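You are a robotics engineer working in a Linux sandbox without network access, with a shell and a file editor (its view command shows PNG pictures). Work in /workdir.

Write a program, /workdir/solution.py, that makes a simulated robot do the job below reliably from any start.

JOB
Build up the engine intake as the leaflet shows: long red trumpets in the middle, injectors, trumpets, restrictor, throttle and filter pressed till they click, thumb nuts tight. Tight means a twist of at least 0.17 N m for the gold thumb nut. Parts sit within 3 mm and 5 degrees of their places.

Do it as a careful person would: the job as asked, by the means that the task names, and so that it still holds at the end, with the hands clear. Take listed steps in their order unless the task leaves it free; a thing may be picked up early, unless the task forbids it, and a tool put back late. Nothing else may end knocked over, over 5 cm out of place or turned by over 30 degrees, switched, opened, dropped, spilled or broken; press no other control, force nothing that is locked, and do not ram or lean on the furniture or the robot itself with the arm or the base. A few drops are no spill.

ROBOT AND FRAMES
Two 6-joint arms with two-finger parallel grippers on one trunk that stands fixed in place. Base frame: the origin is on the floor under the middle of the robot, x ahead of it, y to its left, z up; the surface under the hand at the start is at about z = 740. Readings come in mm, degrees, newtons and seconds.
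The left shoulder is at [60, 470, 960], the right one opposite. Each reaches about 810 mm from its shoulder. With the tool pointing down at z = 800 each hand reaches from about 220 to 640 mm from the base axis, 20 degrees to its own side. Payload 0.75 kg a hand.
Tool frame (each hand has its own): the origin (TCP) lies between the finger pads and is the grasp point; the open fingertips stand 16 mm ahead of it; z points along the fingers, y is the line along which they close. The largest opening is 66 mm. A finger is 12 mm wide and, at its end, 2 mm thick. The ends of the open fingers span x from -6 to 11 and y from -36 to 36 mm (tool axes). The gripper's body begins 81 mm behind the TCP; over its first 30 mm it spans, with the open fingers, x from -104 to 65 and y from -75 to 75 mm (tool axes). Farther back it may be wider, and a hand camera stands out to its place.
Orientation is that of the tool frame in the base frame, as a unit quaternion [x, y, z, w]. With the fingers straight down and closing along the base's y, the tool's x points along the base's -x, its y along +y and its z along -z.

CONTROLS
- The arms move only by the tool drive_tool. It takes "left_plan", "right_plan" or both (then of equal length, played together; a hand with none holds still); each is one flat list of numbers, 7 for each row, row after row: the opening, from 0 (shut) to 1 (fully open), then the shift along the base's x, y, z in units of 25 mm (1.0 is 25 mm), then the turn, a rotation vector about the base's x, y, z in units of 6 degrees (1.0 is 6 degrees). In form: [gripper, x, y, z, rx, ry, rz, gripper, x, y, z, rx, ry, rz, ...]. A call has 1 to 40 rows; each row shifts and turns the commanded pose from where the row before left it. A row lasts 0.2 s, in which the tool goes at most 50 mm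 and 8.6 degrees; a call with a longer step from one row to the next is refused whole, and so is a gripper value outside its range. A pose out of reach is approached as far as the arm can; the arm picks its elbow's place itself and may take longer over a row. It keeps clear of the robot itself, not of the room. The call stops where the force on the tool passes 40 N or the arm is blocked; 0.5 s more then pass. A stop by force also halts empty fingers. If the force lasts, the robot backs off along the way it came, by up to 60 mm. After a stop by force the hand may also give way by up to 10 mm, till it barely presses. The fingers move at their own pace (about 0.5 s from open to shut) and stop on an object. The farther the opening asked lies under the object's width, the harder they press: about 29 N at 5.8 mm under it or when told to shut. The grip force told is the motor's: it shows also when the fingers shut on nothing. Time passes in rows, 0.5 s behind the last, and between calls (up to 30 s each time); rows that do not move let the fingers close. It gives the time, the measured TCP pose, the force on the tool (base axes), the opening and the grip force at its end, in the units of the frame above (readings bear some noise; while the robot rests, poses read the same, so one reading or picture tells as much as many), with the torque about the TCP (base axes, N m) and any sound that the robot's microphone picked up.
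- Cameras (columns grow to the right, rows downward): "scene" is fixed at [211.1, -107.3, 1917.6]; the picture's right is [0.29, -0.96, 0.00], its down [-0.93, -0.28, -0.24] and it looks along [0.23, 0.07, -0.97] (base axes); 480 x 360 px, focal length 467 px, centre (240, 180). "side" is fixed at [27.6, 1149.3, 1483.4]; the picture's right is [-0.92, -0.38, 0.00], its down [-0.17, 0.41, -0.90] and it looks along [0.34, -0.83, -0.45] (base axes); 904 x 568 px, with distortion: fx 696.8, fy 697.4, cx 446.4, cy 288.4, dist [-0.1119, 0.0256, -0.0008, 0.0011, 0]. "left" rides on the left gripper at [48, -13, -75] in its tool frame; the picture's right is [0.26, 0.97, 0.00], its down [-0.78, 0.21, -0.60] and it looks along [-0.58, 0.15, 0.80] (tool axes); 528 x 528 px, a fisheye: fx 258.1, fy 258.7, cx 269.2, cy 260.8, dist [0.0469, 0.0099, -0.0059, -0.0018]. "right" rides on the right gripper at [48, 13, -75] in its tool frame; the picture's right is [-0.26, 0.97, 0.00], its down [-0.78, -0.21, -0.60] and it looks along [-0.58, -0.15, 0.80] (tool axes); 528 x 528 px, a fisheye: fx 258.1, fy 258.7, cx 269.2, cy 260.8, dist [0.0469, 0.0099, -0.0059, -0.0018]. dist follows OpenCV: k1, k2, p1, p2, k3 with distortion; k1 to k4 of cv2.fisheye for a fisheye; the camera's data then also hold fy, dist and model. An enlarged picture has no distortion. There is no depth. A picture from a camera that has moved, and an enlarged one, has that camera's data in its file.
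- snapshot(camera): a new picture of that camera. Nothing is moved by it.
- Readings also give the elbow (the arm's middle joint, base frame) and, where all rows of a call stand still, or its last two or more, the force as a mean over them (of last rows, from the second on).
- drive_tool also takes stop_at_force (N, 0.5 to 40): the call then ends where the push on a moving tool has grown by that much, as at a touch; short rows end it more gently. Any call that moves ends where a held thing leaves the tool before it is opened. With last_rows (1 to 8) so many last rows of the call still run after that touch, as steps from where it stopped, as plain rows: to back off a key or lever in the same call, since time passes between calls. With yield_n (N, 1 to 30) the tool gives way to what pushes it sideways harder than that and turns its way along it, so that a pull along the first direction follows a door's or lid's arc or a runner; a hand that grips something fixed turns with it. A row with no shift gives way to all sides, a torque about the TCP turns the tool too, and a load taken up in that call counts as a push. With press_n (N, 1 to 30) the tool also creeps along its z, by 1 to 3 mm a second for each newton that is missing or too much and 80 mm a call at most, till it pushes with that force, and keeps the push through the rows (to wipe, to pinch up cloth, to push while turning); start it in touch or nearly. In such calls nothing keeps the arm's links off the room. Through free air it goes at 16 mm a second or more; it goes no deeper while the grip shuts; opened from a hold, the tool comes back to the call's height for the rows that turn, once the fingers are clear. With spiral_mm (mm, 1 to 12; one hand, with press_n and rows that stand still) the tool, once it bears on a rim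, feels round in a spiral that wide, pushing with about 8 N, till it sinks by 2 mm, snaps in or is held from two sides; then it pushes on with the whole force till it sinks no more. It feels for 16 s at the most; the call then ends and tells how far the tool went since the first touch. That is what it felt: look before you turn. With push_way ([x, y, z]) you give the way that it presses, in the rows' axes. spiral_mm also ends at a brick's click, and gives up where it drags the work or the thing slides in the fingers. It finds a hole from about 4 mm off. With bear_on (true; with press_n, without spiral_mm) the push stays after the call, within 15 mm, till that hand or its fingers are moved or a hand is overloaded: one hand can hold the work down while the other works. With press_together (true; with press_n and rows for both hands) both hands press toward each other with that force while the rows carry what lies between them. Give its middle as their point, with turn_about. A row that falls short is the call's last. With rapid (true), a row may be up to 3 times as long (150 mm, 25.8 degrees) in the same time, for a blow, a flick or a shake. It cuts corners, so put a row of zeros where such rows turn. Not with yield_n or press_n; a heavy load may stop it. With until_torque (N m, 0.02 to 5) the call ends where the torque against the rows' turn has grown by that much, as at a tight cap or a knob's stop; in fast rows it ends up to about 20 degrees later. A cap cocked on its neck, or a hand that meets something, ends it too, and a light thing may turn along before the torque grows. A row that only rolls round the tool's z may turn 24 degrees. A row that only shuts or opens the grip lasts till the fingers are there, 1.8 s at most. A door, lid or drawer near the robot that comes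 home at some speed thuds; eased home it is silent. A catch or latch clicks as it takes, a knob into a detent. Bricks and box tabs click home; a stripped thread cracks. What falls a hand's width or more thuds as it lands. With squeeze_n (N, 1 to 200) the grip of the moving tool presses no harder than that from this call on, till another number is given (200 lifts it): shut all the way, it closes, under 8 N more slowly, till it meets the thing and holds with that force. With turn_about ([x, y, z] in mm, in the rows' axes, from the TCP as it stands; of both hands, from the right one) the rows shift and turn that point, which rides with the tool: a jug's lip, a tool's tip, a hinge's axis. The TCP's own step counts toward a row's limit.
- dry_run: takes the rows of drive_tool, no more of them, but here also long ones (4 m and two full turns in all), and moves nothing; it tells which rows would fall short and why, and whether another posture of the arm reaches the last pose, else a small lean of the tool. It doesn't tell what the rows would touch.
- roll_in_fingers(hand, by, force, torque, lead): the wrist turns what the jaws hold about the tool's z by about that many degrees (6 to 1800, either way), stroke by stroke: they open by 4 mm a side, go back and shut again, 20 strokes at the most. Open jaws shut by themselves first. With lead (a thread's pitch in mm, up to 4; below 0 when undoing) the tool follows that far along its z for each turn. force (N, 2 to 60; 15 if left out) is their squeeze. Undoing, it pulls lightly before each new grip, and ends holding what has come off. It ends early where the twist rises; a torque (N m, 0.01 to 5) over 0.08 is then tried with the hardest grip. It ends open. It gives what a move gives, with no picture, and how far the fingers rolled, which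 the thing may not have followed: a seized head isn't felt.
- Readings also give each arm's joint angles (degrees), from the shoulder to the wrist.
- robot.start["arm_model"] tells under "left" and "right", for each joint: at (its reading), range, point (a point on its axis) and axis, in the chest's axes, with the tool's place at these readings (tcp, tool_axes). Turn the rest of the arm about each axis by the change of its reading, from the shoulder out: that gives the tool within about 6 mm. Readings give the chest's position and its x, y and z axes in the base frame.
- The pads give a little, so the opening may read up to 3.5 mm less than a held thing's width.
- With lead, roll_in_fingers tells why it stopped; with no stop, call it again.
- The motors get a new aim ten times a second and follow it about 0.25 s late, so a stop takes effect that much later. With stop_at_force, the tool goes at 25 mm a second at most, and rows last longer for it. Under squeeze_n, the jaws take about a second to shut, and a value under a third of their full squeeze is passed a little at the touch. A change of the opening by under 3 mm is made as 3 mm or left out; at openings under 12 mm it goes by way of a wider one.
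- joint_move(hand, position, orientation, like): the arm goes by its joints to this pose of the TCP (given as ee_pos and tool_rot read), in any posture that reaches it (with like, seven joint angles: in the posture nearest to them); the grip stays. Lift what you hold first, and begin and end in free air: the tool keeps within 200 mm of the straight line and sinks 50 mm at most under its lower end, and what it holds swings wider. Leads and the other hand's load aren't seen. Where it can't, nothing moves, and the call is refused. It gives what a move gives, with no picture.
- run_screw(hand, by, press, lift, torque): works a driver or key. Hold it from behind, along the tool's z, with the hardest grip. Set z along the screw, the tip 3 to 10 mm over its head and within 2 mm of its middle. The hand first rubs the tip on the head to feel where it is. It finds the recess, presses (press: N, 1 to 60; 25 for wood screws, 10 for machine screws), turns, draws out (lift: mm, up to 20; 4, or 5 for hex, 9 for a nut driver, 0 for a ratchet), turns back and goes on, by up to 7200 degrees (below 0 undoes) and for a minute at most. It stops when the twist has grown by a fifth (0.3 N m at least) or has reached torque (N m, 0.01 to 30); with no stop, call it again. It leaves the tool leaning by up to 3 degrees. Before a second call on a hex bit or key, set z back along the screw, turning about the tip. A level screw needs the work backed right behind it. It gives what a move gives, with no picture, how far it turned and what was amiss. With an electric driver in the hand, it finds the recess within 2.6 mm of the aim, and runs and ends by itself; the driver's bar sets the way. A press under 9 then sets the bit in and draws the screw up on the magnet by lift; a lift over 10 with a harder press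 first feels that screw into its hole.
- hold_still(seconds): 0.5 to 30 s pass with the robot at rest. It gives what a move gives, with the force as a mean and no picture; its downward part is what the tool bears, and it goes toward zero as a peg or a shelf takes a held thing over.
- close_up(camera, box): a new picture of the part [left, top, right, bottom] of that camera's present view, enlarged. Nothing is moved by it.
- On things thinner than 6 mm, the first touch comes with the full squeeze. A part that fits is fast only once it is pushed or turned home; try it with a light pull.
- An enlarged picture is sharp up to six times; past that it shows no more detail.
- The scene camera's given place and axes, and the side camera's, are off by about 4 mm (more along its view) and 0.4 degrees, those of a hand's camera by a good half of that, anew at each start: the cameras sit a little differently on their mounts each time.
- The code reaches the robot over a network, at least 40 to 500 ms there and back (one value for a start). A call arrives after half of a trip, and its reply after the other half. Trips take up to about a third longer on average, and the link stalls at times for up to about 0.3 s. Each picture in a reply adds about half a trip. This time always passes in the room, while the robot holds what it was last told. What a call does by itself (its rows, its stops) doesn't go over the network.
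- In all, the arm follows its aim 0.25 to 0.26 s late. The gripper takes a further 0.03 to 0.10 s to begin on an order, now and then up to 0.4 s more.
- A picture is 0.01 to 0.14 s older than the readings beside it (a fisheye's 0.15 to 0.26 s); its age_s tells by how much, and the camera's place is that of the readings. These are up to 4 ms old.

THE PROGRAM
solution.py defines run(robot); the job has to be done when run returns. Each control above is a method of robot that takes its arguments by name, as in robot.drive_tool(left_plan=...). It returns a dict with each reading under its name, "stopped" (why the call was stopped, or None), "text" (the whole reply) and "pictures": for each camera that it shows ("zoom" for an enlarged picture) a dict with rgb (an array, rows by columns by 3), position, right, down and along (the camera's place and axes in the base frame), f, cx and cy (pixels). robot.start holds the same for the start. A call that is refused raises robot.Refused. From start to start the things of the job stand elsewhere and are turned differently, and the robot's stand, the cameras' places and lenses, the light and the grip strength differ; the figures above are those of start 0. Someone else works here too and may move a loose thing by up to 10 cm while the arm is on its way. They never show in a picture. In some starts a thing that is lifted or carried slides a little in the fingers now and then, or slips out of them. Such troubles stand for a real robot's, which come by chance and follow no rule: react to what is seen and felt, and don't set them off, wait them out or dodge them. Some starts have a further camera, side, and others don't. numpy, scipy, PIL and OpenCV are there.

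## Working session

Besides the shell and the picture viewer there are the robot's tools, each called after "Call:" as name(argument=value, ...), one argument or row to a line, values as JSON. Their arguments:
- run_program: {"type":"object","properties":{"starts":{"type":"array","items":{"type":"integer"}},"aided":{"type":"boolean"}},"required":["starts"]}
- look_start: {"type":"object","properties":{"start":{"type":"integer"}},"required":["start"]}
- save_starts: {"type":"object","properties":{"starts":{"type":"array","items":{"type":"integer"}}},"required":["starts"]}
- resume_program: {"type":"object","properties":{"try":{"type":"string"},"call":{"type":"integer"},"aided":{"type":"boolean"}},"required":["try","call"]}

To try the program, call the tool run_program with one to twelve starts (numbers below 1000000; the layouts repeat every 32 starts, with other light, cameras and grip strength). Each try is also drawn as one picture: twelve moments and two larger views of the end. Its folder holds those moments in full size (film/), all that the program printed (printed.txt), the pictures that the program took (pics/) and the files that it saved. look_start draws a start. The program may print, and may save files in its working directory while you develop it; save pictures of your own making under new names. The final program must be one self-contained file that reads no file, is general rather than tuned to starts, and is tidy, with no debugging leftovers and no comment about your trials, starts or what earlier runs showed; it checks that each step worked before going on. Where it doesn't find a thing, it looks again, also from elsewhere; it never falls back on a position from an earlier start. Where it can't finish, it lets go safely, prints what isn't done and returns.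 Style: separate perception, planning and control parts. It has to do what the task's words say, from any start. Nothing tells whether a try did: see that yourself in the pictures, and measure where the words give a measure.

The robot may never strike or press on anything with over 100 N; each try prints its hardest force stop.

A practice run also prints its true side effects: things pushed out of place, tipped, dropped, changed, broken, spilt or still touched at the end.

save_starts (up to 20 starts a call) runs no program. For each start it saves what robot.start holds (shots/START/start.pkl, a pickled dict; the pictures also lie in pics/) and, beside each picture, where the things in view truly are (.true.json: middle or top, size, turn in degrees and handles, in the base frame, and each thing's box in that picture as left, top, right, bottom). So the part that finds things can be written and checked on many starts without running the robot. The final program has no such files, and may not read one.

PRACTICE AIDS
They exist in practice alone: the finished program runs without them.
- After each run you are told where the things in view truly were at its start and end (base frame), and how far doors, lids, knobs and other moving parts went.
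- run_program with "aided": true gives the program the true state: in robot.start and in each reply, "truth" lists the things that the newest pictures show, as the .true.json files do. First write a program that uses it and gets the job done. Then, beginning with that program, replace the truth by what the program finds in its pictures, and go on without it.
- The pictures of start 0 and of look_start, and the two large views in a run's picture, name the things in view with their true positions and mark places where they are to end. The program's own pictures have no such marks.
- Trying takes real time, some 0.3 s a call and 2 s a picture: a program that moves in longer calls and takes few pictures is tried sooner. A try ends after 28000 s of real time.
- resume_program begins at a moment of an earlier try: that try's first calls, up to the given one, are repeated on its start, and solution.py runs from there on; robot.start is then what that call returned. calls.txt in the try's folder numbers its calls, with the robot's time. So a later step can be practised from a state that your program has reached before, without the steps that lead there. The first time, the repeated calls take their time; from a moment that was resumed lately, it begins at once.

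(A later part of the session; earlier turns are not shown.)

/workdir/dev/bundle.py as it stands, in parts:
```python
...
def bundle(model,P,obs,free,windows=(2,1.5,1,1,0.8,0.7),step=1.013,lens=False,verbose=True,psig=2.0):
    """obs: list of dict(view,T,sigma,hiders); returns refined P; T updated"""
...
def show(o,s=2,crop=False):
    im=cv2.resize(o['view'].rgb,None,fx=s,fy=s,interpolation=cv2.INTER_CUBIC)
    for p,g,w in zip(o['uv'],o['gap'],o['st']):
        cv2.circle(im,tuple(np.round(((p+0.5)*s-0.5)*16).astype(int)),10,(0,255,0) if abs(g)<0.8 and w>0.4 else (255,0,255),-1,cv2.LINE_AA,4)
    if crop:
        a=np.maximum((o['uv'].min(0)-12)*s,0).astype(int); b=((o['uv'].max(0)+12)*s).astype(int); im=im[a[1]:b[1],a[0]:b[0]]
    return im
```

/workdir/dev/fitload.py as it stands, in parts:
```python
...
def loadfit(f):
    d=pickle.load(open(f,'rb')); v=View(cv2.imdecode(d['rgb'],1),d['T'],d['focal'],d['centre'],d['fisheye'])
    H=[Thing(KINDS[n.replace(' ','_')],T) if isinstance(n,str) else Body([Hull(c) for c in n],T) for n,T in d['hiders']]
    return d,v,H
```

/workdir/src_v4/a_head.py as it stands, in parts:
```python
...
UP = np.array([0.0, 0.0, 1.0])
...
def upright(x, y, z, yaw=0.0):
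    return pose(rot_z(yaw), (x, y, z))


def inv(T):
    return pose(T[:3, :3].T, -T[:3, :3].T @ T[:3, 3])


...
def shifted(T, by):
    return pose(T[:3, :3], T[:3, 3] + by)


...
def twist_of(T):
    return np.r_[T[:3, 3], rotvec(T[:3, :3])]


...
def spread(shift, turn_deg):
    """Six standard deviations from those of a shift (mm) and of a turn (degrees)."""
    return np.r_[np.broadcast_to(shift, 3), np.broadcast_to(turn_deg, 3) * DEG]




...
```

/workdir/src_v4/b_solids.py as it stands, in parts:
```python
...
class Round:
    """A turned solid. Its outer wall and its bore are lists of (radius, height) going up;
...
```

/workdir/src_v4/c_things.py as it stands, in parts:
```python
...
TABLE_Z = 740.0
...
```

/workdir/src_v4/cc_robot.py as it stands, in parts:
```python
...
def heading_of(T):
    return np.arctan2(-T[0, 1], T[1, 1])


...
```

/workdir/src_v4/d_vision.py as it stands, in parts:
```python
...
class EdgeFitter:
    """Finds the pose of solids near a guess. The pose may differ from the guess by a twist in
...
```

```bash
cd /workdir && cat dev/fitload.py dev/vis.py dev/raw.py; cat dev/bundle.py | head -60
```

```text
from vis import *
KINDS={k.name.replace(' ','_'):k for k in list(globals().values()) if isinstance(k,Kind)}
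def loadfit(f):
    d=pickle.load(open(f,'rb')); v=View(cv2.imdecode(d['rgb'],1),d['T'],d['focal'],d['centre'],d['fisheye'])
    H=[Thing(KINDS[n.replace(' ','_')],T) if isinstance(n,str) else Body([Hull(c) for c in n],T) for n,T in d['hiders']]
    return d,v,H
import sys,glob,pickle,time
sys.path.insert(0,'/workdir/dev')
from an import sheet,plot,perr,Cam,load,tri
import kin
for f in sorted(glob.glob('/workdir/src/*.py')): exec(compile(open(f).read(),f,'exec'))
np.set_printoptions(precision=2,suppress=True,linewidth=200)
def draw(view,fitter,fit,im=None,s=2,col=(255,0,255)):
    if im is None: im=cv2.resize(view.rgb,None,fx=s,fy=s,interpolation=cv2.INTER_CUBIC)
    if not hasattr(fitter,'points') or len(fitter.points)<1: return im
    uv,n,_=fitter.image(fit.twist); gap,st=fitter.offsets(uv,n,0.8)
    for p,g,w in zip(uv,gap,st):
        cv2.circle(im,tuple(np.round(((p+0.5)*s-0.5)*16).astype(int)),14,(0,255,0) if abs(g)<0.8 and w>0.4 else col,-1,cv2.LINE_AA,4)
    return im
from vis import *
n=int(sys.argv[1]); s=float(sys.argv[2]); ims=[]
for g in sys.argv[3:]:
    for f in sorted(glob.glob(g)):
        d=pickle.load(open(f,'rb')); im=cv2.imdecode(d['rgb'],1)[...,::-1]
        v=View(im,d['T'],d['focal'],d['centre'],d['fisheye']); k=[k for k in globals().values() if isinstance(k,Kind) and k.name.replace(' ','_')==d['name']][0]
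        c=v.project(apply(d['fit'],(0,0,k.height/2))); r=v.focal[0]*length(k.high-k.low)*0.5/length(d['fit'][:3,3]-v.T[:3,3])
        S=int(400*s); M=np.array([[S/2/r,0,S/2-c[0]*S/2/r],[0,S/2/r,S/2-c[1]*S/2/r]]); im=cv2.warpAffine(im,M,(S,S),flags=cv2.INTER_CUBIC)
        cv2.putText(im,f.split('/')[-3][-2:]+' '+f.split('/')[-1][:4],(3,14),0,0.5,(0,255,255)); ims.append(im)
while len(ims)%n: ims.append(ims[0]*0)
cv2.imwrite('/workdir/tmp/a.png',np.vstack([np.hstack(ims[i:i+n]) for i in range(0,len(ims),n)]))
from vis import *
def allpts(solids,eye,step):
    f=[e for s in solids for e in s.edges(eye,step)]
    return np.vstack([a for a,b in f]),np.vstack([b for a,b in f])
def bundle(model,P,obs,free,windows=(2,1.5,1,1,0.8,0.7),step=1.013,lens=False,verbose=True,psig=2.0):
    """obs: list of dict(view,T,sigma,hiders); returns refined P; T updated"""
    P=dict(P); n=len(free); P0=dict(P)
    for w in windows:
        m=n+(4 if lens else 0)
        H=np.eye(m)/psig**2; b=np.zeros(m); b[:n]=[(P0[k]-P[k])/psig**2 for k in free]; keep=[]; sup=[]
        S=model(P); Sd=[model({**P,k:P[k]+1e-5}) for k in free]
        for o in obs:
            v,T=o['view'],o['T']; eye=v.T[:3,3]; e=apply(inv(T),eye); st=o.get('step',step); o.setdefault('T0',T.copy())
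            X,D=allpts(S,e,st); W=apply(T,X); ok=v.contains(v.project(W)); ok[ok]=unhidden(W[ok],eye,[Body(S,T)]+o.get('hiders',[]))
            if ok.sum()<10: continue
            X,D=X[ok],D[ok]; uv=v.project(apply(T,X)); a=v.project(apply(T,X+.1*D))-uv; nn=np.c_[a[:,1],-a[:,0]]/length(a)[:,None]
            F=EdgeFitter(v,S,T,np.ones(6)); gap,s=F.offsets(uv,nn,w)
            cols=[]
            for Sk in Sd:
                Xk=allpts(Sk,e,st)[0]
                cols.append(((v.project(apply(T,Xk[ok]))-uv)*nn).sum(1)*1e5 if len(Xk)==len(ok) else np.zeros(len(uv)))
            if lens:
                z=1.0*(v.fisheye is not None); r=(uv-v.centre)/v.focal
                cols+=[z*nn[:,0],z*nn[:,1],z*(r*nn).sum(1),z*(r*nn).sum(1)*(r*r).sum(1)*2.58]
            Jp=np.array(cols).T.reshape(len(uv),m)
            Jt=np.array([((v.project(apply(T@nudge(t*1e-5),X))-uv)*nn).sum(1)*1e5 for t in np.eye(6)]).T
            wt=s/(1+(gap/(0.7*w))**2)**2/w**2*0.3
            pr=np.diag(1/o['sigma']**2); A=Jt.T@(wt[:,None]*Jt)+pr; B=Jt.T@(wt[:,None]*Jp); g=Jt.T@(wt*gap)-pr@twist_of(inv(o['T0'])@T)
            Ai=np.linalg.inv(A); H+=Jp.T@(wt[:,None]*Jp)-B.T@Ai@B; b+=Jp.T@(wt*gap)-B.T@Ai@g; keep.append((o,Ai,B,g))
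            sup.append(np.mean(s*np.exp(-.5*(gap/.8)**2))); o['uv'],o['gap'],o['st']=uv,gap,s
        d=np.linalg.solve(H,b)
        for k,x in zip(free,d): P[k]+=x
        for o,Ai,B,g in keep:
            o['T']=o['T']@nudge(Ai@(g-B@d))
            v=o['view']
            if lens and v.fisheye is not None: v.centre=v.centre+d[n:n+2]; v.focal=v.focal+d[n+2]; v.fisheye=v.fisheye+[d[n+3]*0.01,0,0,0]
        if verbose: print('w',w,'support %.3f'%np.mean(sup))
    sd=np.sqrt(np.diag(np.linalg.inv(H)))
    print(', '.join('%s=%.2f(%.2f)'%(k,P[k],s) for k,s in zip(free,sd)))
    return P
def show(o,s=2,crop=False):
    im=cv2.resize(o['view'].rgb,None,fx=s,fy=s,interpolation=cv2.INTER_CUBIC)
    for p,g,w in zip(o['uv'],o['gap'],o['st']):
        cv2.circle(im,tuple(np.round(((p+0.5)*s-0.5)*16).astype(int)),10,(0,255,0) if abs(g)<0.8 and w>0.4 else (255,0,255),-1,cv2.LINE_AA,4)
    if crop:
        a=np.maximum((o['uv'].min(0)-12)*s,0).astype(int); b=((o['uv'].max(0)+12)*s).astype(int); im=im[a[1]:b[1],a[0]:b[0]]
    return im
```

```bash
cd /workdir/dev && python raw.py 4 0.9 '../runs/027_start7/fits/158[28]*filter.pkl' '../runs/027_start9/fits/16[67]*filter.pkl' '../runs/027_start9/fits/169*filter.pkl'  '../runs/027_start9/fits/17*filter.pkl'; ls ../runs/027_start9/fits/*filter.pkl; grep -l filter ../shots/*/pics/*.true.json | head -3; ls | tr '\n' ' '
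```

```text
../runs/027_start9/fits/1665_254_air_filter.pkl
../runs/027_start9/fits/1673_255_air_filter.pkl
../runs/027_start9/fits/1675_256_air_filter.pkl
../runs/027_start9/fits/1686_259_air_filter.pkl
../runs/027_start9/fits/1690_260_air_filter.pkl
../runs/027_start9/fits/1692_261_air_filter.pkl
../runs/027_start9/fits/1705_262_air_filter.pkl
a1.py a2.py an.py b1.py bundle.py cam.py cl.py e1.py e2.py e3.py e4.py e5.py ed.py exp_base.py fitload.py fl.py hooks.py k1.py k2.py kin.py lg.sh m1.py m2.py m3.py m4.py mos.py nut.py nut2.py p1.py p2.py p3.py prof.py raw.py s1.py s2.py sh.py st.py t1.py t10.py t11.py t12.py t13.py t14.py t15.py t16.py t17.py t18.py t19.py t2.py t3.py t4.py t5.py t6.py t7.py t8.py t9.py th1.py vis.py x1.py x10.py x2.py x3.py x4.py x5.py x6.py x7.py x8.py x9.py xlib.py 
```

View /workdir/tmp/a.png

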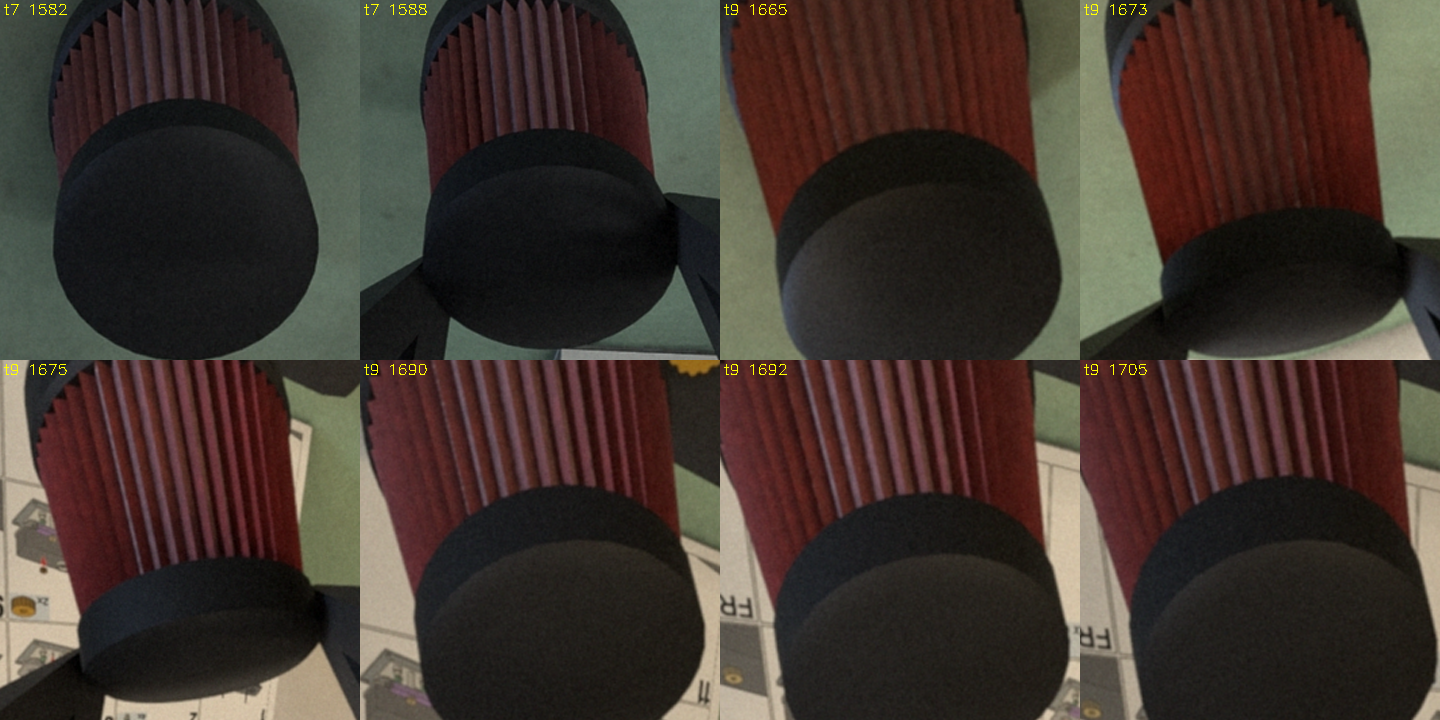

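```bash
cd /workdir/dev && cat th1.py | head -40; cat > fi1.py <<'EOF'
from fitload import *
from bundle import *
obs=[]
for run in sorted(glob.glob('/workdir/runs/027_start*'))+sorted(glob.glob('/workdir/runs/025_start*')):
    fs=sorted(glob.glob(run+'/fits/*air_filter.pkl'))
    if not fs: continue
    d,v,H=loadfit(fs[0]); T=upright(*d['fit'][:2,3],TABLE_Z)
    obs.append(dict(view=v,T=T,sigma=spread((3,3,0.6),(0.15,0.15,1e-3)),hiders=H[:1],tag='stand'))
    d,v,H=loadfit(fs[1])
    obs.append(dict(view=v,T=shifted(d['guess'],-2.7*UP),sigma=spread((2,2,1.5),(2,2,1e-3)),hiders=H[:1],tag='hand'))
def model(P):
    return [Round([(P['rb'],0),(P['rb'],P['zb']),(P['r0'],P['zb']),(P['r1'],P['zc']),(P['rc'],P['zc']),(P['rc'],P['zt']),(12,P['zt']+P['dome'])],
        rings=[(P['rb'],0.5),(P['rb'],P['zb']),(P['rc'],P['zc']),(P['rc'],P['zt'])])]
P=dict(rb=28,zb=12,r0=27,r1=22.7,zc=54,rc=24,zt=63,dome=1.9)
P=bundle(model,P,obs,['rb','zb','r0','r1','zc','rc','zt'],windows=(5,4,3,3,2,2,1.5,1,1,1))
for o in obs: print(o['tag'],twist_of(inv(o['T0'])@o['T'])/spread(1,1),'%.2f'%np.mean(o['st']*np.exp(-.5*(o['gap']/.8)**2)))
ims=[cv2.resize(show(o,2,True),(400,480)) for o in obs[:8]]
cv2.imwrite('/workdir/tmp/a.png',np.vstack([np.hstack(ims[:4]),np.hstack(ims[4:])])[...,::-1])
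EOF
python fi1.py
```

```text
from fitload import *
for f in sorted(glob.glob('/workdir/runs/025_start*/fits/*throttle.pkl')):
    d,v,H=loadfit(f)
    body=Round([(22.9,9),(22.9,28.5),(22,29.4)],cylinder(14.9,9,29.4),[(22.9,28.5),(22,29.4),(22.9,9.8)])
    full=Body(THROTTLE.solids,d['fit'])
    fb=EdgeFitter(v,[body],d['fit'],spread(1.5,(0.5,0.5,0)),hiders=H+[Body(THROTTLE.solids[1:2]+[Round(cylinder(17.9,29.4,39))],d['fit'])]).run()
    out=[]
    for sol in (Round([(17.9,29.4),(17.9,38.3),(17.2,39)],cylinder(14.9,29,39),[(17.9,38.3),(17.2,39),(14.9,38.4)],outline=False),THROTTLE.solids[1]):
        ft=EdgeFitter(v,[sol],fb.T,spread((0,0,1.5),(0,0,3 if isinstance(sol,Laid) else 0)),hiders=H+[Body([body],fb.T)]).run()
        out.append('%.1f (%.2f)'%(ft.twist[2],ft.support))
    print(f.split('/')[-3][-6:],f.split('/')[-1][:4],'%.2f'%fb.support,*out)
w 5 support 0.201
w 4 support 0.283
w 3 support 0.339
w 3 support 0.365
w 2 support 0.389
w 2 support 0.403
w 1.5 support 0.414
w 1 support 0.425
w 1 support 0.431
w 1 support 0.436
rb=28.38(0.06), zb=11.53(0.14), r0=27.79(0.07), r1=23.04(0.07), zc=52.38(0.10), rc=24.48(0.04), zt=61.45(0.10)
stand [ 0.7   1.02 -0.51  0.05 -0.02  0.  ] 0.58
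hand [ 0.7   2.95  1.2   1.87 -0.18 -0.  ] 0.24
stand [ 0.67  1.01  0.59  0.01 -0.01  0.  ] 0.59
hand [ 0.77  0.7   1.72  1.   -0.77  0.  ] 0.15
stand [ 0.74  0.76  0.67  0.02 -0.03 -0.  ] 0.63
hand [0.8  2.95 0.17 0.19 0.34 0.  ] 0.32
stand [ 1.14  0.24 -0.42  0.06 -0.12 -0.  ] 0.73
hand [ 1.54  1.64 -0.66  0.91 -0.04  0.  ] 0.29
stand [ 1.39 -0.63  0.03 -0.13 -0.03  0.  ] 0.66
hand [ 2.06 -2.03  1.22 -1.28 -0.96 -0.  ] 0.33
stand [ 0.82 -0.58  0.63  0.02 -0.1   0.  ] 0.61
hand [ 1.82 -0.95  1.06 -0.55 -1.53  0.  ] 0.36
stand [ 0.85 -0.72  0.28  0.07 -0.11  0.  ] 0.67
hand [ 0.66 -2.84  1.13 -0.92 -0.43 -0.  ] 0.31
stand [ 0.88 -0.46 -0.19  0.02 -0.09 -0.  ] 0.65
hand [ 0.88 -0.2   1.6   0.   -0.39 -0.  ] 0.10
stand [ 1.22 -0.67  0.   -0.12  0.02 -0.  ] 0.61
hand [ 0.86 -0.69  1.49 -0.11 -1.38 -0.  ] 0.12
stand [ 1.19 -0.55 -0.65 -0.15  0.05  0.  ] 0.62
hand [ 0.25 -0.18  1.8   0.53 -1.32 -0.  ] 0.14
```

View /workdir/tmp/a.png

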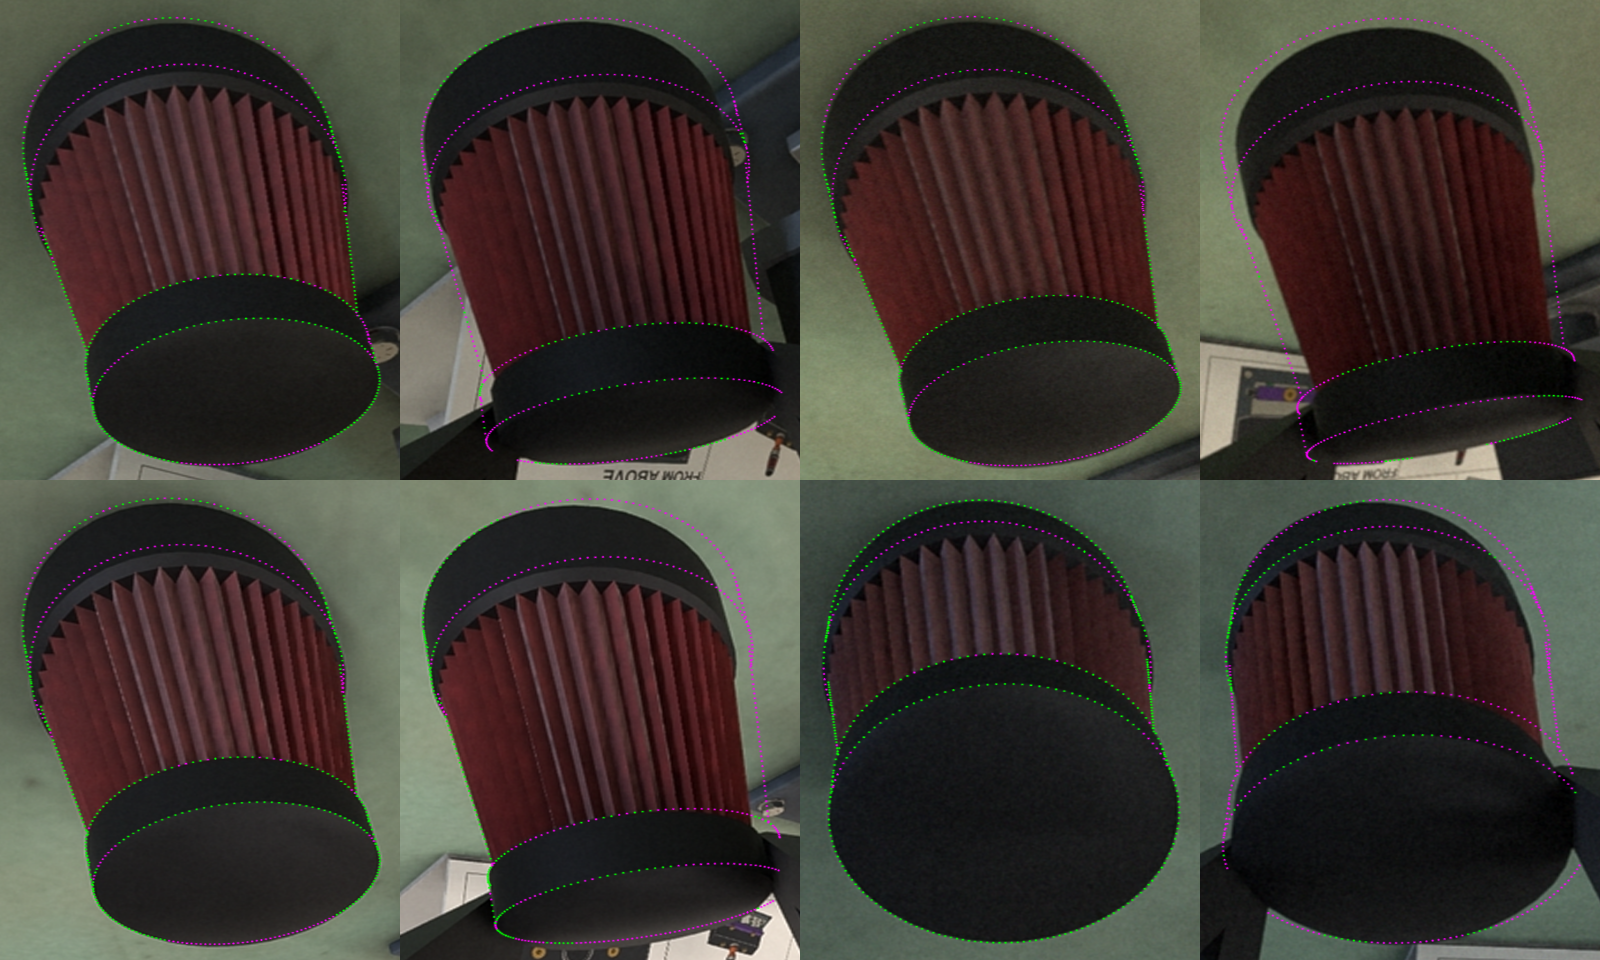

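```bash
cd /workdir/dev && python - <<'EOF'
s=open('fi1.py').read()
s=s.replace("P=dict(rb=28,zb=12,r0=27,r1=22.7,zc=54,rc=24,zt=63,dome=1.9)","""P=dict(rb=27,zb=13,r0=26.3,r1=21.7,zc=57.5,rc=23,zt=66,dome=1.9)
for rep in range(3):
  for o in obs:
    f=EdgeFitter(o['view'],model(P),o.get('T0',o['T']),o['sigma']*(1.5 if o['tag']=='hand' else 1),hiders=o['hiders']).run(); o.setdefault('T0',o['T'].copy()); o['T']=f.T
  P=bundle(model,P,obs,['rb','zb','r0','r1','zc','rc','zt'],windows=(3,2,2,1.5,1,1,1),verbose=False,psig=4)""")
s=s.replace("P=bundle(model,P,obs,['rb','zb','r0','r1','zc','rc','zt'],windows=(5,4,3,3,2,2,1.5,1,1,1))\n","")
open('fi1.py','w').write(s)
EOF
python fi1.py
```

```text
rb=26.84(0.05), zb=12.46(0.07), r0=26.46(0.07), r1=21.78(0.06), zc=56.82(0.11), rc=23.01(0.04), zt=65.34(0.11)
rb=26.80(0.05), zb=12.35(0.08), r0=26.68(0.07), r1=21.82(0.06), zc=56.50(0.11), rc=23.09(0.04), zt=65.04(0.11)
rb=26.87(0.05), zb=12.25(0.08), r0=26.83(0.06), r1=21.83(0.06), zc=56.21(0.11), rc=23.16(0.04), zt=64.79(0.11)
stand [-2.28 -3.26 -0.29  0.03 -0.02  0.  ] 0.52
hand [ 2.09  2.59 -1.57 -0.04 -0.19  0.  ] 0.41
stand [-2.3  -3.14  0.16  0.01 -0.01  0.  ] 0.52
hand [ 1.82  2.68 -1.56 -0.33  0.46 -0.  ] 0.40
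stand [-2.83 -2.67  0.55  0.01 -0.03 -0.  ] 0.54
hand [ 2.23  1.99 -1.15  0.41  0.42 -0.  ] 0.42
stand [-2.72 -0.65  1.56  0.01 -0.    0.  ] 0.62
hand [ 1.93  0.09 -2.37  0.85 -1.93  0.  ] 0.44
stand [-3.27  1.76  0.13 -0.09  0.03 -0.  ] 0.57
hand [ 1.94 -1.21 -1.3  -0.63  1.06  0.  ] 0.48
stand [-3.12  1.92  0.93  0.02 -0.1   0.  ] 0.56
hand [ 2.23 -0.18 -1.68 -0.17  0.42  0.  ] 0.47
stand [-2.91  1.94  0.73  0.07 -0.1   0.  ] 0.59
hand [ 5.01 -2.51 -5.57 -0.16  0.31  0.  ] 0.37
stand [-3.61  1.65  0.53  0.01 -0.09  0.  ] 0.59
hand [ 4.89 -2.54 -4.9  -0.76 -0.24  0.  ] 0.32
stand [-3.32  2.01 -0.28 -0.11  0.02 -0.  ] 0.53
hand [-0.14 -2.51  0.9   0.05 -0.29 -0.  ] 0.28
stand [-3.21  1.71 -0.75 -0.15  0.02 -0.  ] 0.56
hand [ 3.71 -2.82 -1.91 -0.68 -2.21  0.  ] 0.31
```

View /workdir/tmp/a.png

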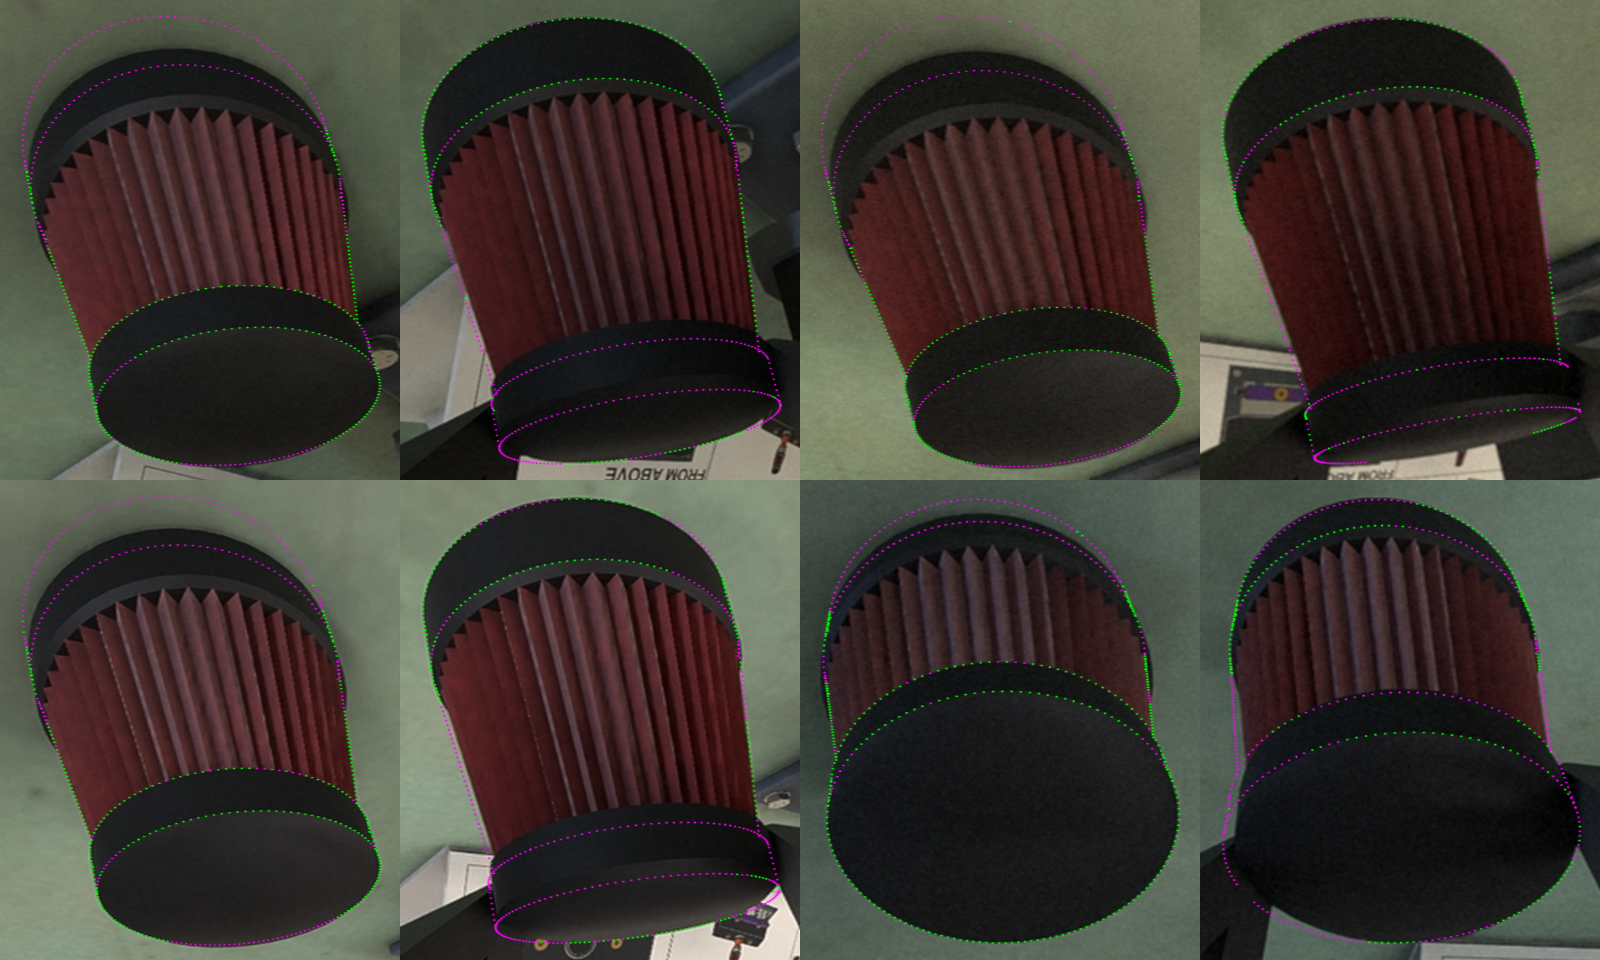

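```bash
cd /workdir/dev && python - <<'EOF'
s=open('fi1.py').read()
s=s.replace("rb=27,zb=13,r0=26.3,r1=21.7,zc=57.5,rc=23,zt=66","rb=26.9,zb=11.8,r0=26.3,r1=21.7,zc=50,rc=23,zt=58.5").replace("spread((3,3,0.6)","spread((3,3,4)").replace("'zc','rc','zt'","'zc','zt'").replace("T=shifted(d['guess'],-2.7*UP),sigma=spread((2,2,1.5)","T=shifted(d['guess'],1*UP),sigma=spread((3,3,3)")
open('fi1.py','w').write(s)
EOF
python fi1.py
```

```text
rb=26.72(0.03), zb=11.48(0.06), r0=25.93(0.05), r1=21.72(0.05), zc=48.64(0.09), zt=57.19(0.10)
rb=26.73(0.03), zb=11.48(0.05), r0=25.91(0.05), r1=21.75(0.05), zc=48.32(0.08), zt=56.86(0.09)
rb=26.73(0.03), zb=11.46(0.05), r0=25.91(0.05), r1=21.72(0.05), zc=48.25(0.08), zt=56.79(0.09)
stand [-2.55 -3.65  8.06  0.09 -0.05  0.  ] 0.76
hand [ 1.48  1.86 -3.96 -0.22  0.44 -0.  ] 0.38
stand [-2.65 -3.64  8.51  0.01 -0.02 -0.  ] 0.76
hand [ 1.52  2.13 -3.76  1.39 -1.39  0.  ] 0.40
stand [-3.18 -3.01  8.94  0.05 -0.09 -0.  ] 0.81
hand [ 1.72  1.54 -0.56 -0.52  0.78  0.  ] 0.38
stand [-3.2  -0.73 10.3   0.05 -0.02 -0.  ] 0.81
hand [ 1.36 -0.02 -2.13 -0.05  0.38  0.  ] 0.42
stand [-4.07  2.08  8.63 -0.12  0.15 -0.  ] 0.81
hand [ 0.32 -0.14 -1.5  -0.84 -0.07  0.  ] 0.42
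stand [-3.41  2.14  9.39 -0.03 -0.24 -0.  ] 0.75
hand [ 0.76  1.07 -1.7  -0.27 -0.62  0.  ] 0.45
stand [-3.33  2.31  9.24  0.11 -0.16  0.  ] 0.83
hand [ 5.07 -2.46 -2.81  0.13  0.55  0.  ] 0.37
stand [-4.02  1.86  9.   -0.   -0.17  0.  ] 0.81
hand [ 4.54 -2.37 -6.59 -1.44 -1.28  0.  ] 0.36
stand [-3.77  2.24  8.03 -0.16  0.   -0.  ] 0.79
hand [ 6.93 -3.84 -7.45 -0.77 -1.03  0.  ] 0.31
stand [-3.96  2.03  7.54 -0.11  0.22 -0.  ] 0.79
hand [11.23 -4.13 -1.93 -0.54 -2.03  0.  ] 0.37
```

View /workdir/tmp/a.png

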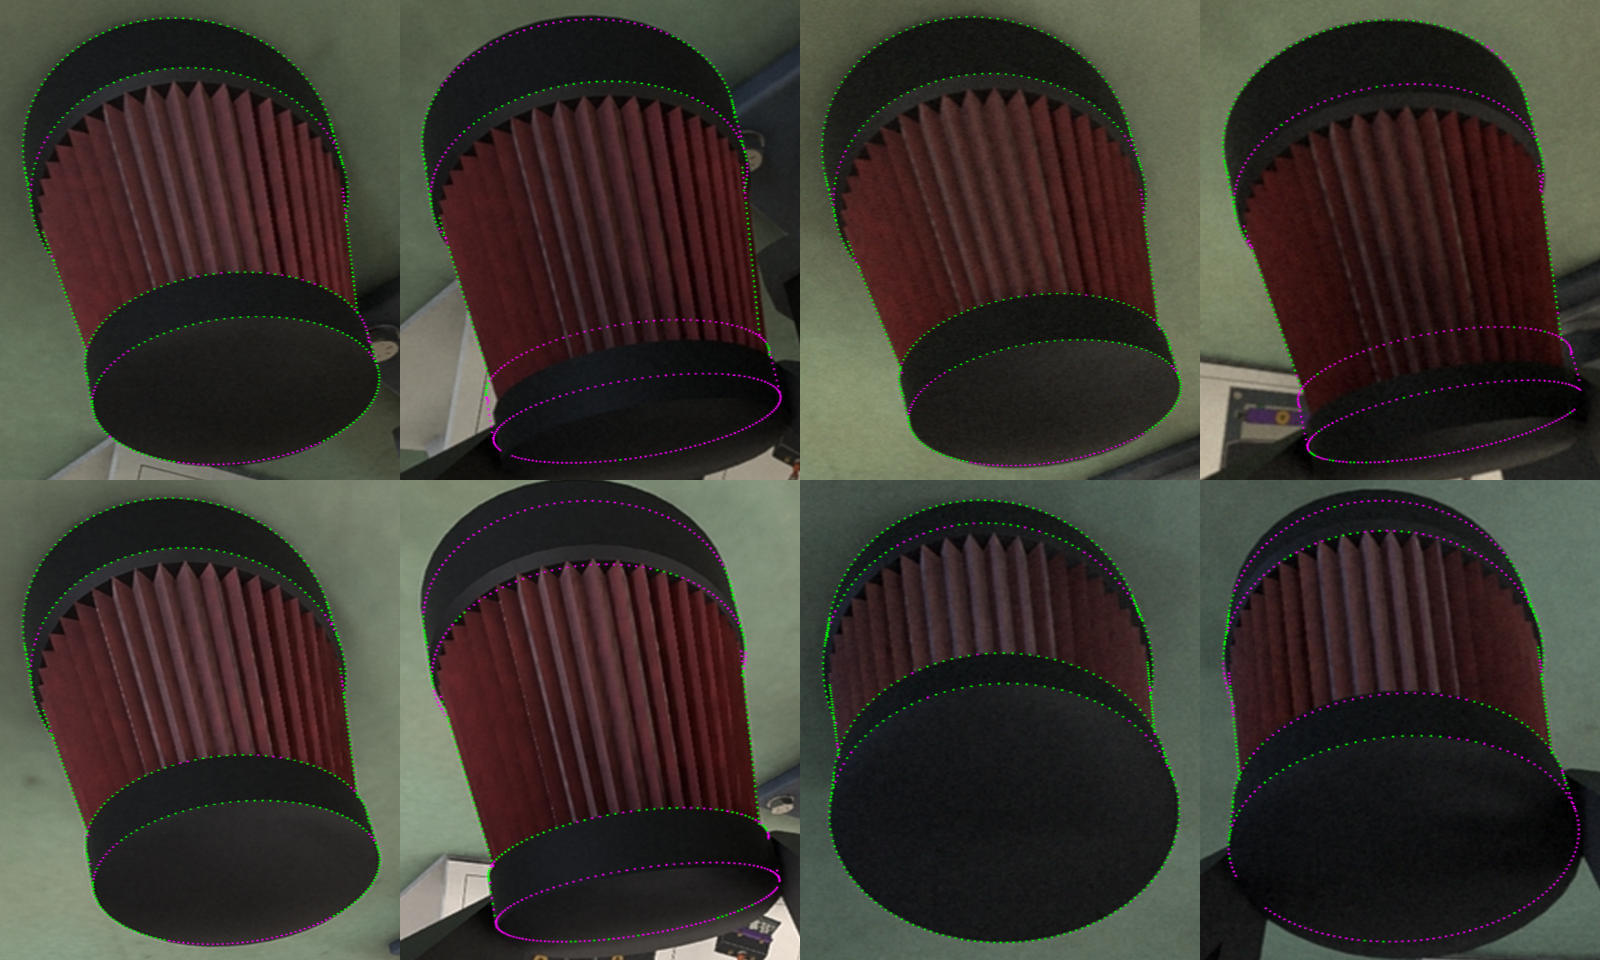

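```bash
cd /workdir/dev && cat > fi2.py <<'EOF'
from fitload import *
from bundle import *
stand=[];hand=[]
for run in sorted(glob.glob('/workdir/runs/027_start*'))+sorted(glob.glob('/workdir/runs/025_start*')):
    fs=sorted(glob.glob(run+'/fits/*air_filter.pkl'))
    if not fs: continue
    d,v,H=loadfit(fs[0]); T=upright(*d['fit'][:2,3],TABLE_Z)
    stand.append(dict(view=v,T=T,sigma=spread((3,3,0.6),(0.15,0.15,1e-3)),hiders=H[:1]))
    d,v,H=loadfit(fs[1]); G=shifted(d['guess'],-2.7*UP); tool=H[0].T
    G=G@upright(0,0,0,heading_of(inv(G)@tool))
    hand.append(dict(view=v,T=G,sigma=spread((2,2,2),(2,2,1e-3)),hiders=H[:1],run=run))
def model(P):
    return [Round([(P['rb'],0),(P['rb'],P['zb']),(P['r0'],P['zb']),(P['r1'],P['zc']),(P['rc'],P['zc']),(P['rc'],P['zt']),(12,P['zt']+P['dome'])],
        rings=[(P['rb'],0.5),(P['rb'],P['zb']),(P['rc'],P['zc']),(P['rc'],P['zt'])])]
P=dict(rb=28.3,zb=12.1,r0=27.5,r1=23,zc=51.1,rc=24.4,zt=60.2,dome=1.9)
def refit(obs,S):
    for o in obs: o.setdefault('T0',o['T'].copy()); o['T']=EdgeFitter(o['view'],S,o['T0'],o['sigma'],hiders=o['hiders']).run().T
refit(stand,model(P))
P=bundle(model,P,stand,['rb','zb','r0','r1','zc','rc','zt'],windows=(2,1.5,1,1,1,1,1,1),verbose=False,psig=4)
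for o in stand: print('stand',twist_of(inv(o['T0'])@o['T'])/spread(1,1),'%.2f'%np.mean(o['st']*np.exp(-.5*(o['gap']/.8)**2)))
class Sq:
    def __init__(s,solid,k): s.solid,s.k=solid,np.array(k); s.low,s.high=solid.low*s.k,solid.high*s.k
    def distance(s,P): return s.solid.distance(P/s.k)
    def edges(s,eye,step): return [(p*s.k,t*s.k) for p,t in s.solid.edges(eye/s.k,step)]
m2=lambda Q:[Sq(model(P)[0],np.array([Q['kx'],Q['ky'],Q['kz']])/30)]
for sel in ('027','025'):
    obs=[o for o in hand if sel in o['run']]
    Q=dict(kx=30,ky=27.6,kz=30)
    for rep in range(2):
        refit(obs,m2(Q)); Q=bundle(m2,Q,obs,['kx','ky','kz'],windows=(3,2,2,1.5,1,1,1),verbose=False)
    print(np.array(list(Q.values()))/30)
    for o in obs: print(sel,twist_of(inv(o['T0'])@o['T'])/spread(1,1),'%.2f'%np.mean(o['st']*np.exp(-.5*(o['gap']/.8)**2)))
ims=[cv2.resize(show(o,2,True),(300,360)) for o in hand[:8]]
cv2.imwrite('/workdir/tmp/a.png',np.vstack([np.hstack(ims[:4]),np.hstack(ims[4:])])[...,::-1])
EOF
python fi2.py; grep -h "load" ../runs/025_start[0156]/log.txt | tail -2;  grep -h "load" ../runs/027_start[2389]/log.txt | grep -E "open 4[3-7]" | awk '$1>1450' | cut -c1-80
```

```text
rb=28.71(0.05), zb=12.22(0.06), r0=27.85(0.07), r1=23.25(0.08), zc=51.65(0.10), rc=24.69(0.04), zt=60.79(0.10)
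stand [ 1.27  1.83 -0.49  0.09 -0.05 -0.  ] 0.77
stand [ 1.13  1.64  0.76 -0.02  0.01  0.  ] 0.76
stand [ 1.39  1.36  0.77  0.03 -0.06  0.  ] 0.80
stand [ 1.6   0.35 -0.56  0.05 -0.03 -0.  ] 0.80
stand [ 1.76 -0.93  0.18 -0.11  0.18 -0.  ] 0.82
stand [ 1.71 -1.1   0.62 -0.02 -0.24 -0.  ] 0.76
stand [ 1.51 -1.1   0.31  0.13 -0.15 -0.  ] 0.84
stand [ 1.78 -0.88 -0.26 -0.   -0.17 -0.  ] 0.82
stand [ 1.97 -1.16  0.15 -0.16  0.02  0.  ] 0.79
stand [ 1.73 -0.91 -0.63 -0.11  0.22 -0.  ] 0.78
kx=29.65(0.24), ky=27.62(0.18), kz=29.83(0.20)
kx=29.69(0.24), ky=27.66(0.18), kz=29.74(0.20)
[0.99 0.92 0.99]
027 [ 2.2  -0.3   1.62 -0.53 -0.52 -0.  ] 0.63
027 [ 2.11 -0.07  1.24 -0.08  0.37 -0.  ] 0.64
027 [ 2.19 -0.31  1.6   0.1  -0.09 -0.  ] 0.68
027 [ 1.58 -0.39  0.69 -0.09 -0.3   0.  ] 0.72
027 [ 1.12  0.06  2.91 -0.73 -1.2   0.  ] 0.65
027 [ 1.23  1.29  2.56 -0.07 -1.55 -0.  ] 0.59
kx=29.25(0.40), ky=26.45(0.21), kz=29.67(0.25)
kx=29.14(0.35), ky=26.15(0.20), kz=29.66(0.25)
[0.97 0.87 0.99]
025 [ 1.14  0.97  2.27 -0.15 -0.25  0.  ] 0.63
025 [ 0.79 -0.05  2.71 -0.51 -0.43  0.  ] 0.65
025 [ 1.54  0.38  1.45  0.12  0.21 -0.  ] 0.46
025 [ 3.54  0.36  0.69 -0.21  0.8  -0.  ] 0.48
1884 2982.2 load [0.8 0.8 0.2] tilt 3.8 open 46.8
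1899 3001.5 load [ 0.9  1.  -0.3] tilt 1.0 open 47.4
1648 3417.1 load [1.6 0.3 7.5] tilt 3.0 open 44.5
1547 2712.9 load [ 0.6 -0.   7.1] tilt 0.9 open 44.7
1549 2720.2 load [ 0.   0.8 -0.2] tilt 0.9 open 47.8
1562 2737.7 load [ 0.6  1.  -1.8] tilt 1.1 open 47.8
1465 2390.3 load [0.3 0.9 6. ] tilt 0.8 open 45.1
1467 2396.5 load [0.1 1.4 0.2] tilt 0.2 open 47.6
1479 2409.8 load [ 0.3  1.6 -1.2] tilt 0.9 open 47.6
1673 2926.0 load [1.3 0.1 5.1] tilt 1.0 open 45.5
1675 2931.8 load [ 0.7  0.6 -0.2] tilt 0.6 open 47.8
1686 2945.8 load [ 0.8  0.7 -1. ] tilt 0.2 open 47.8
```

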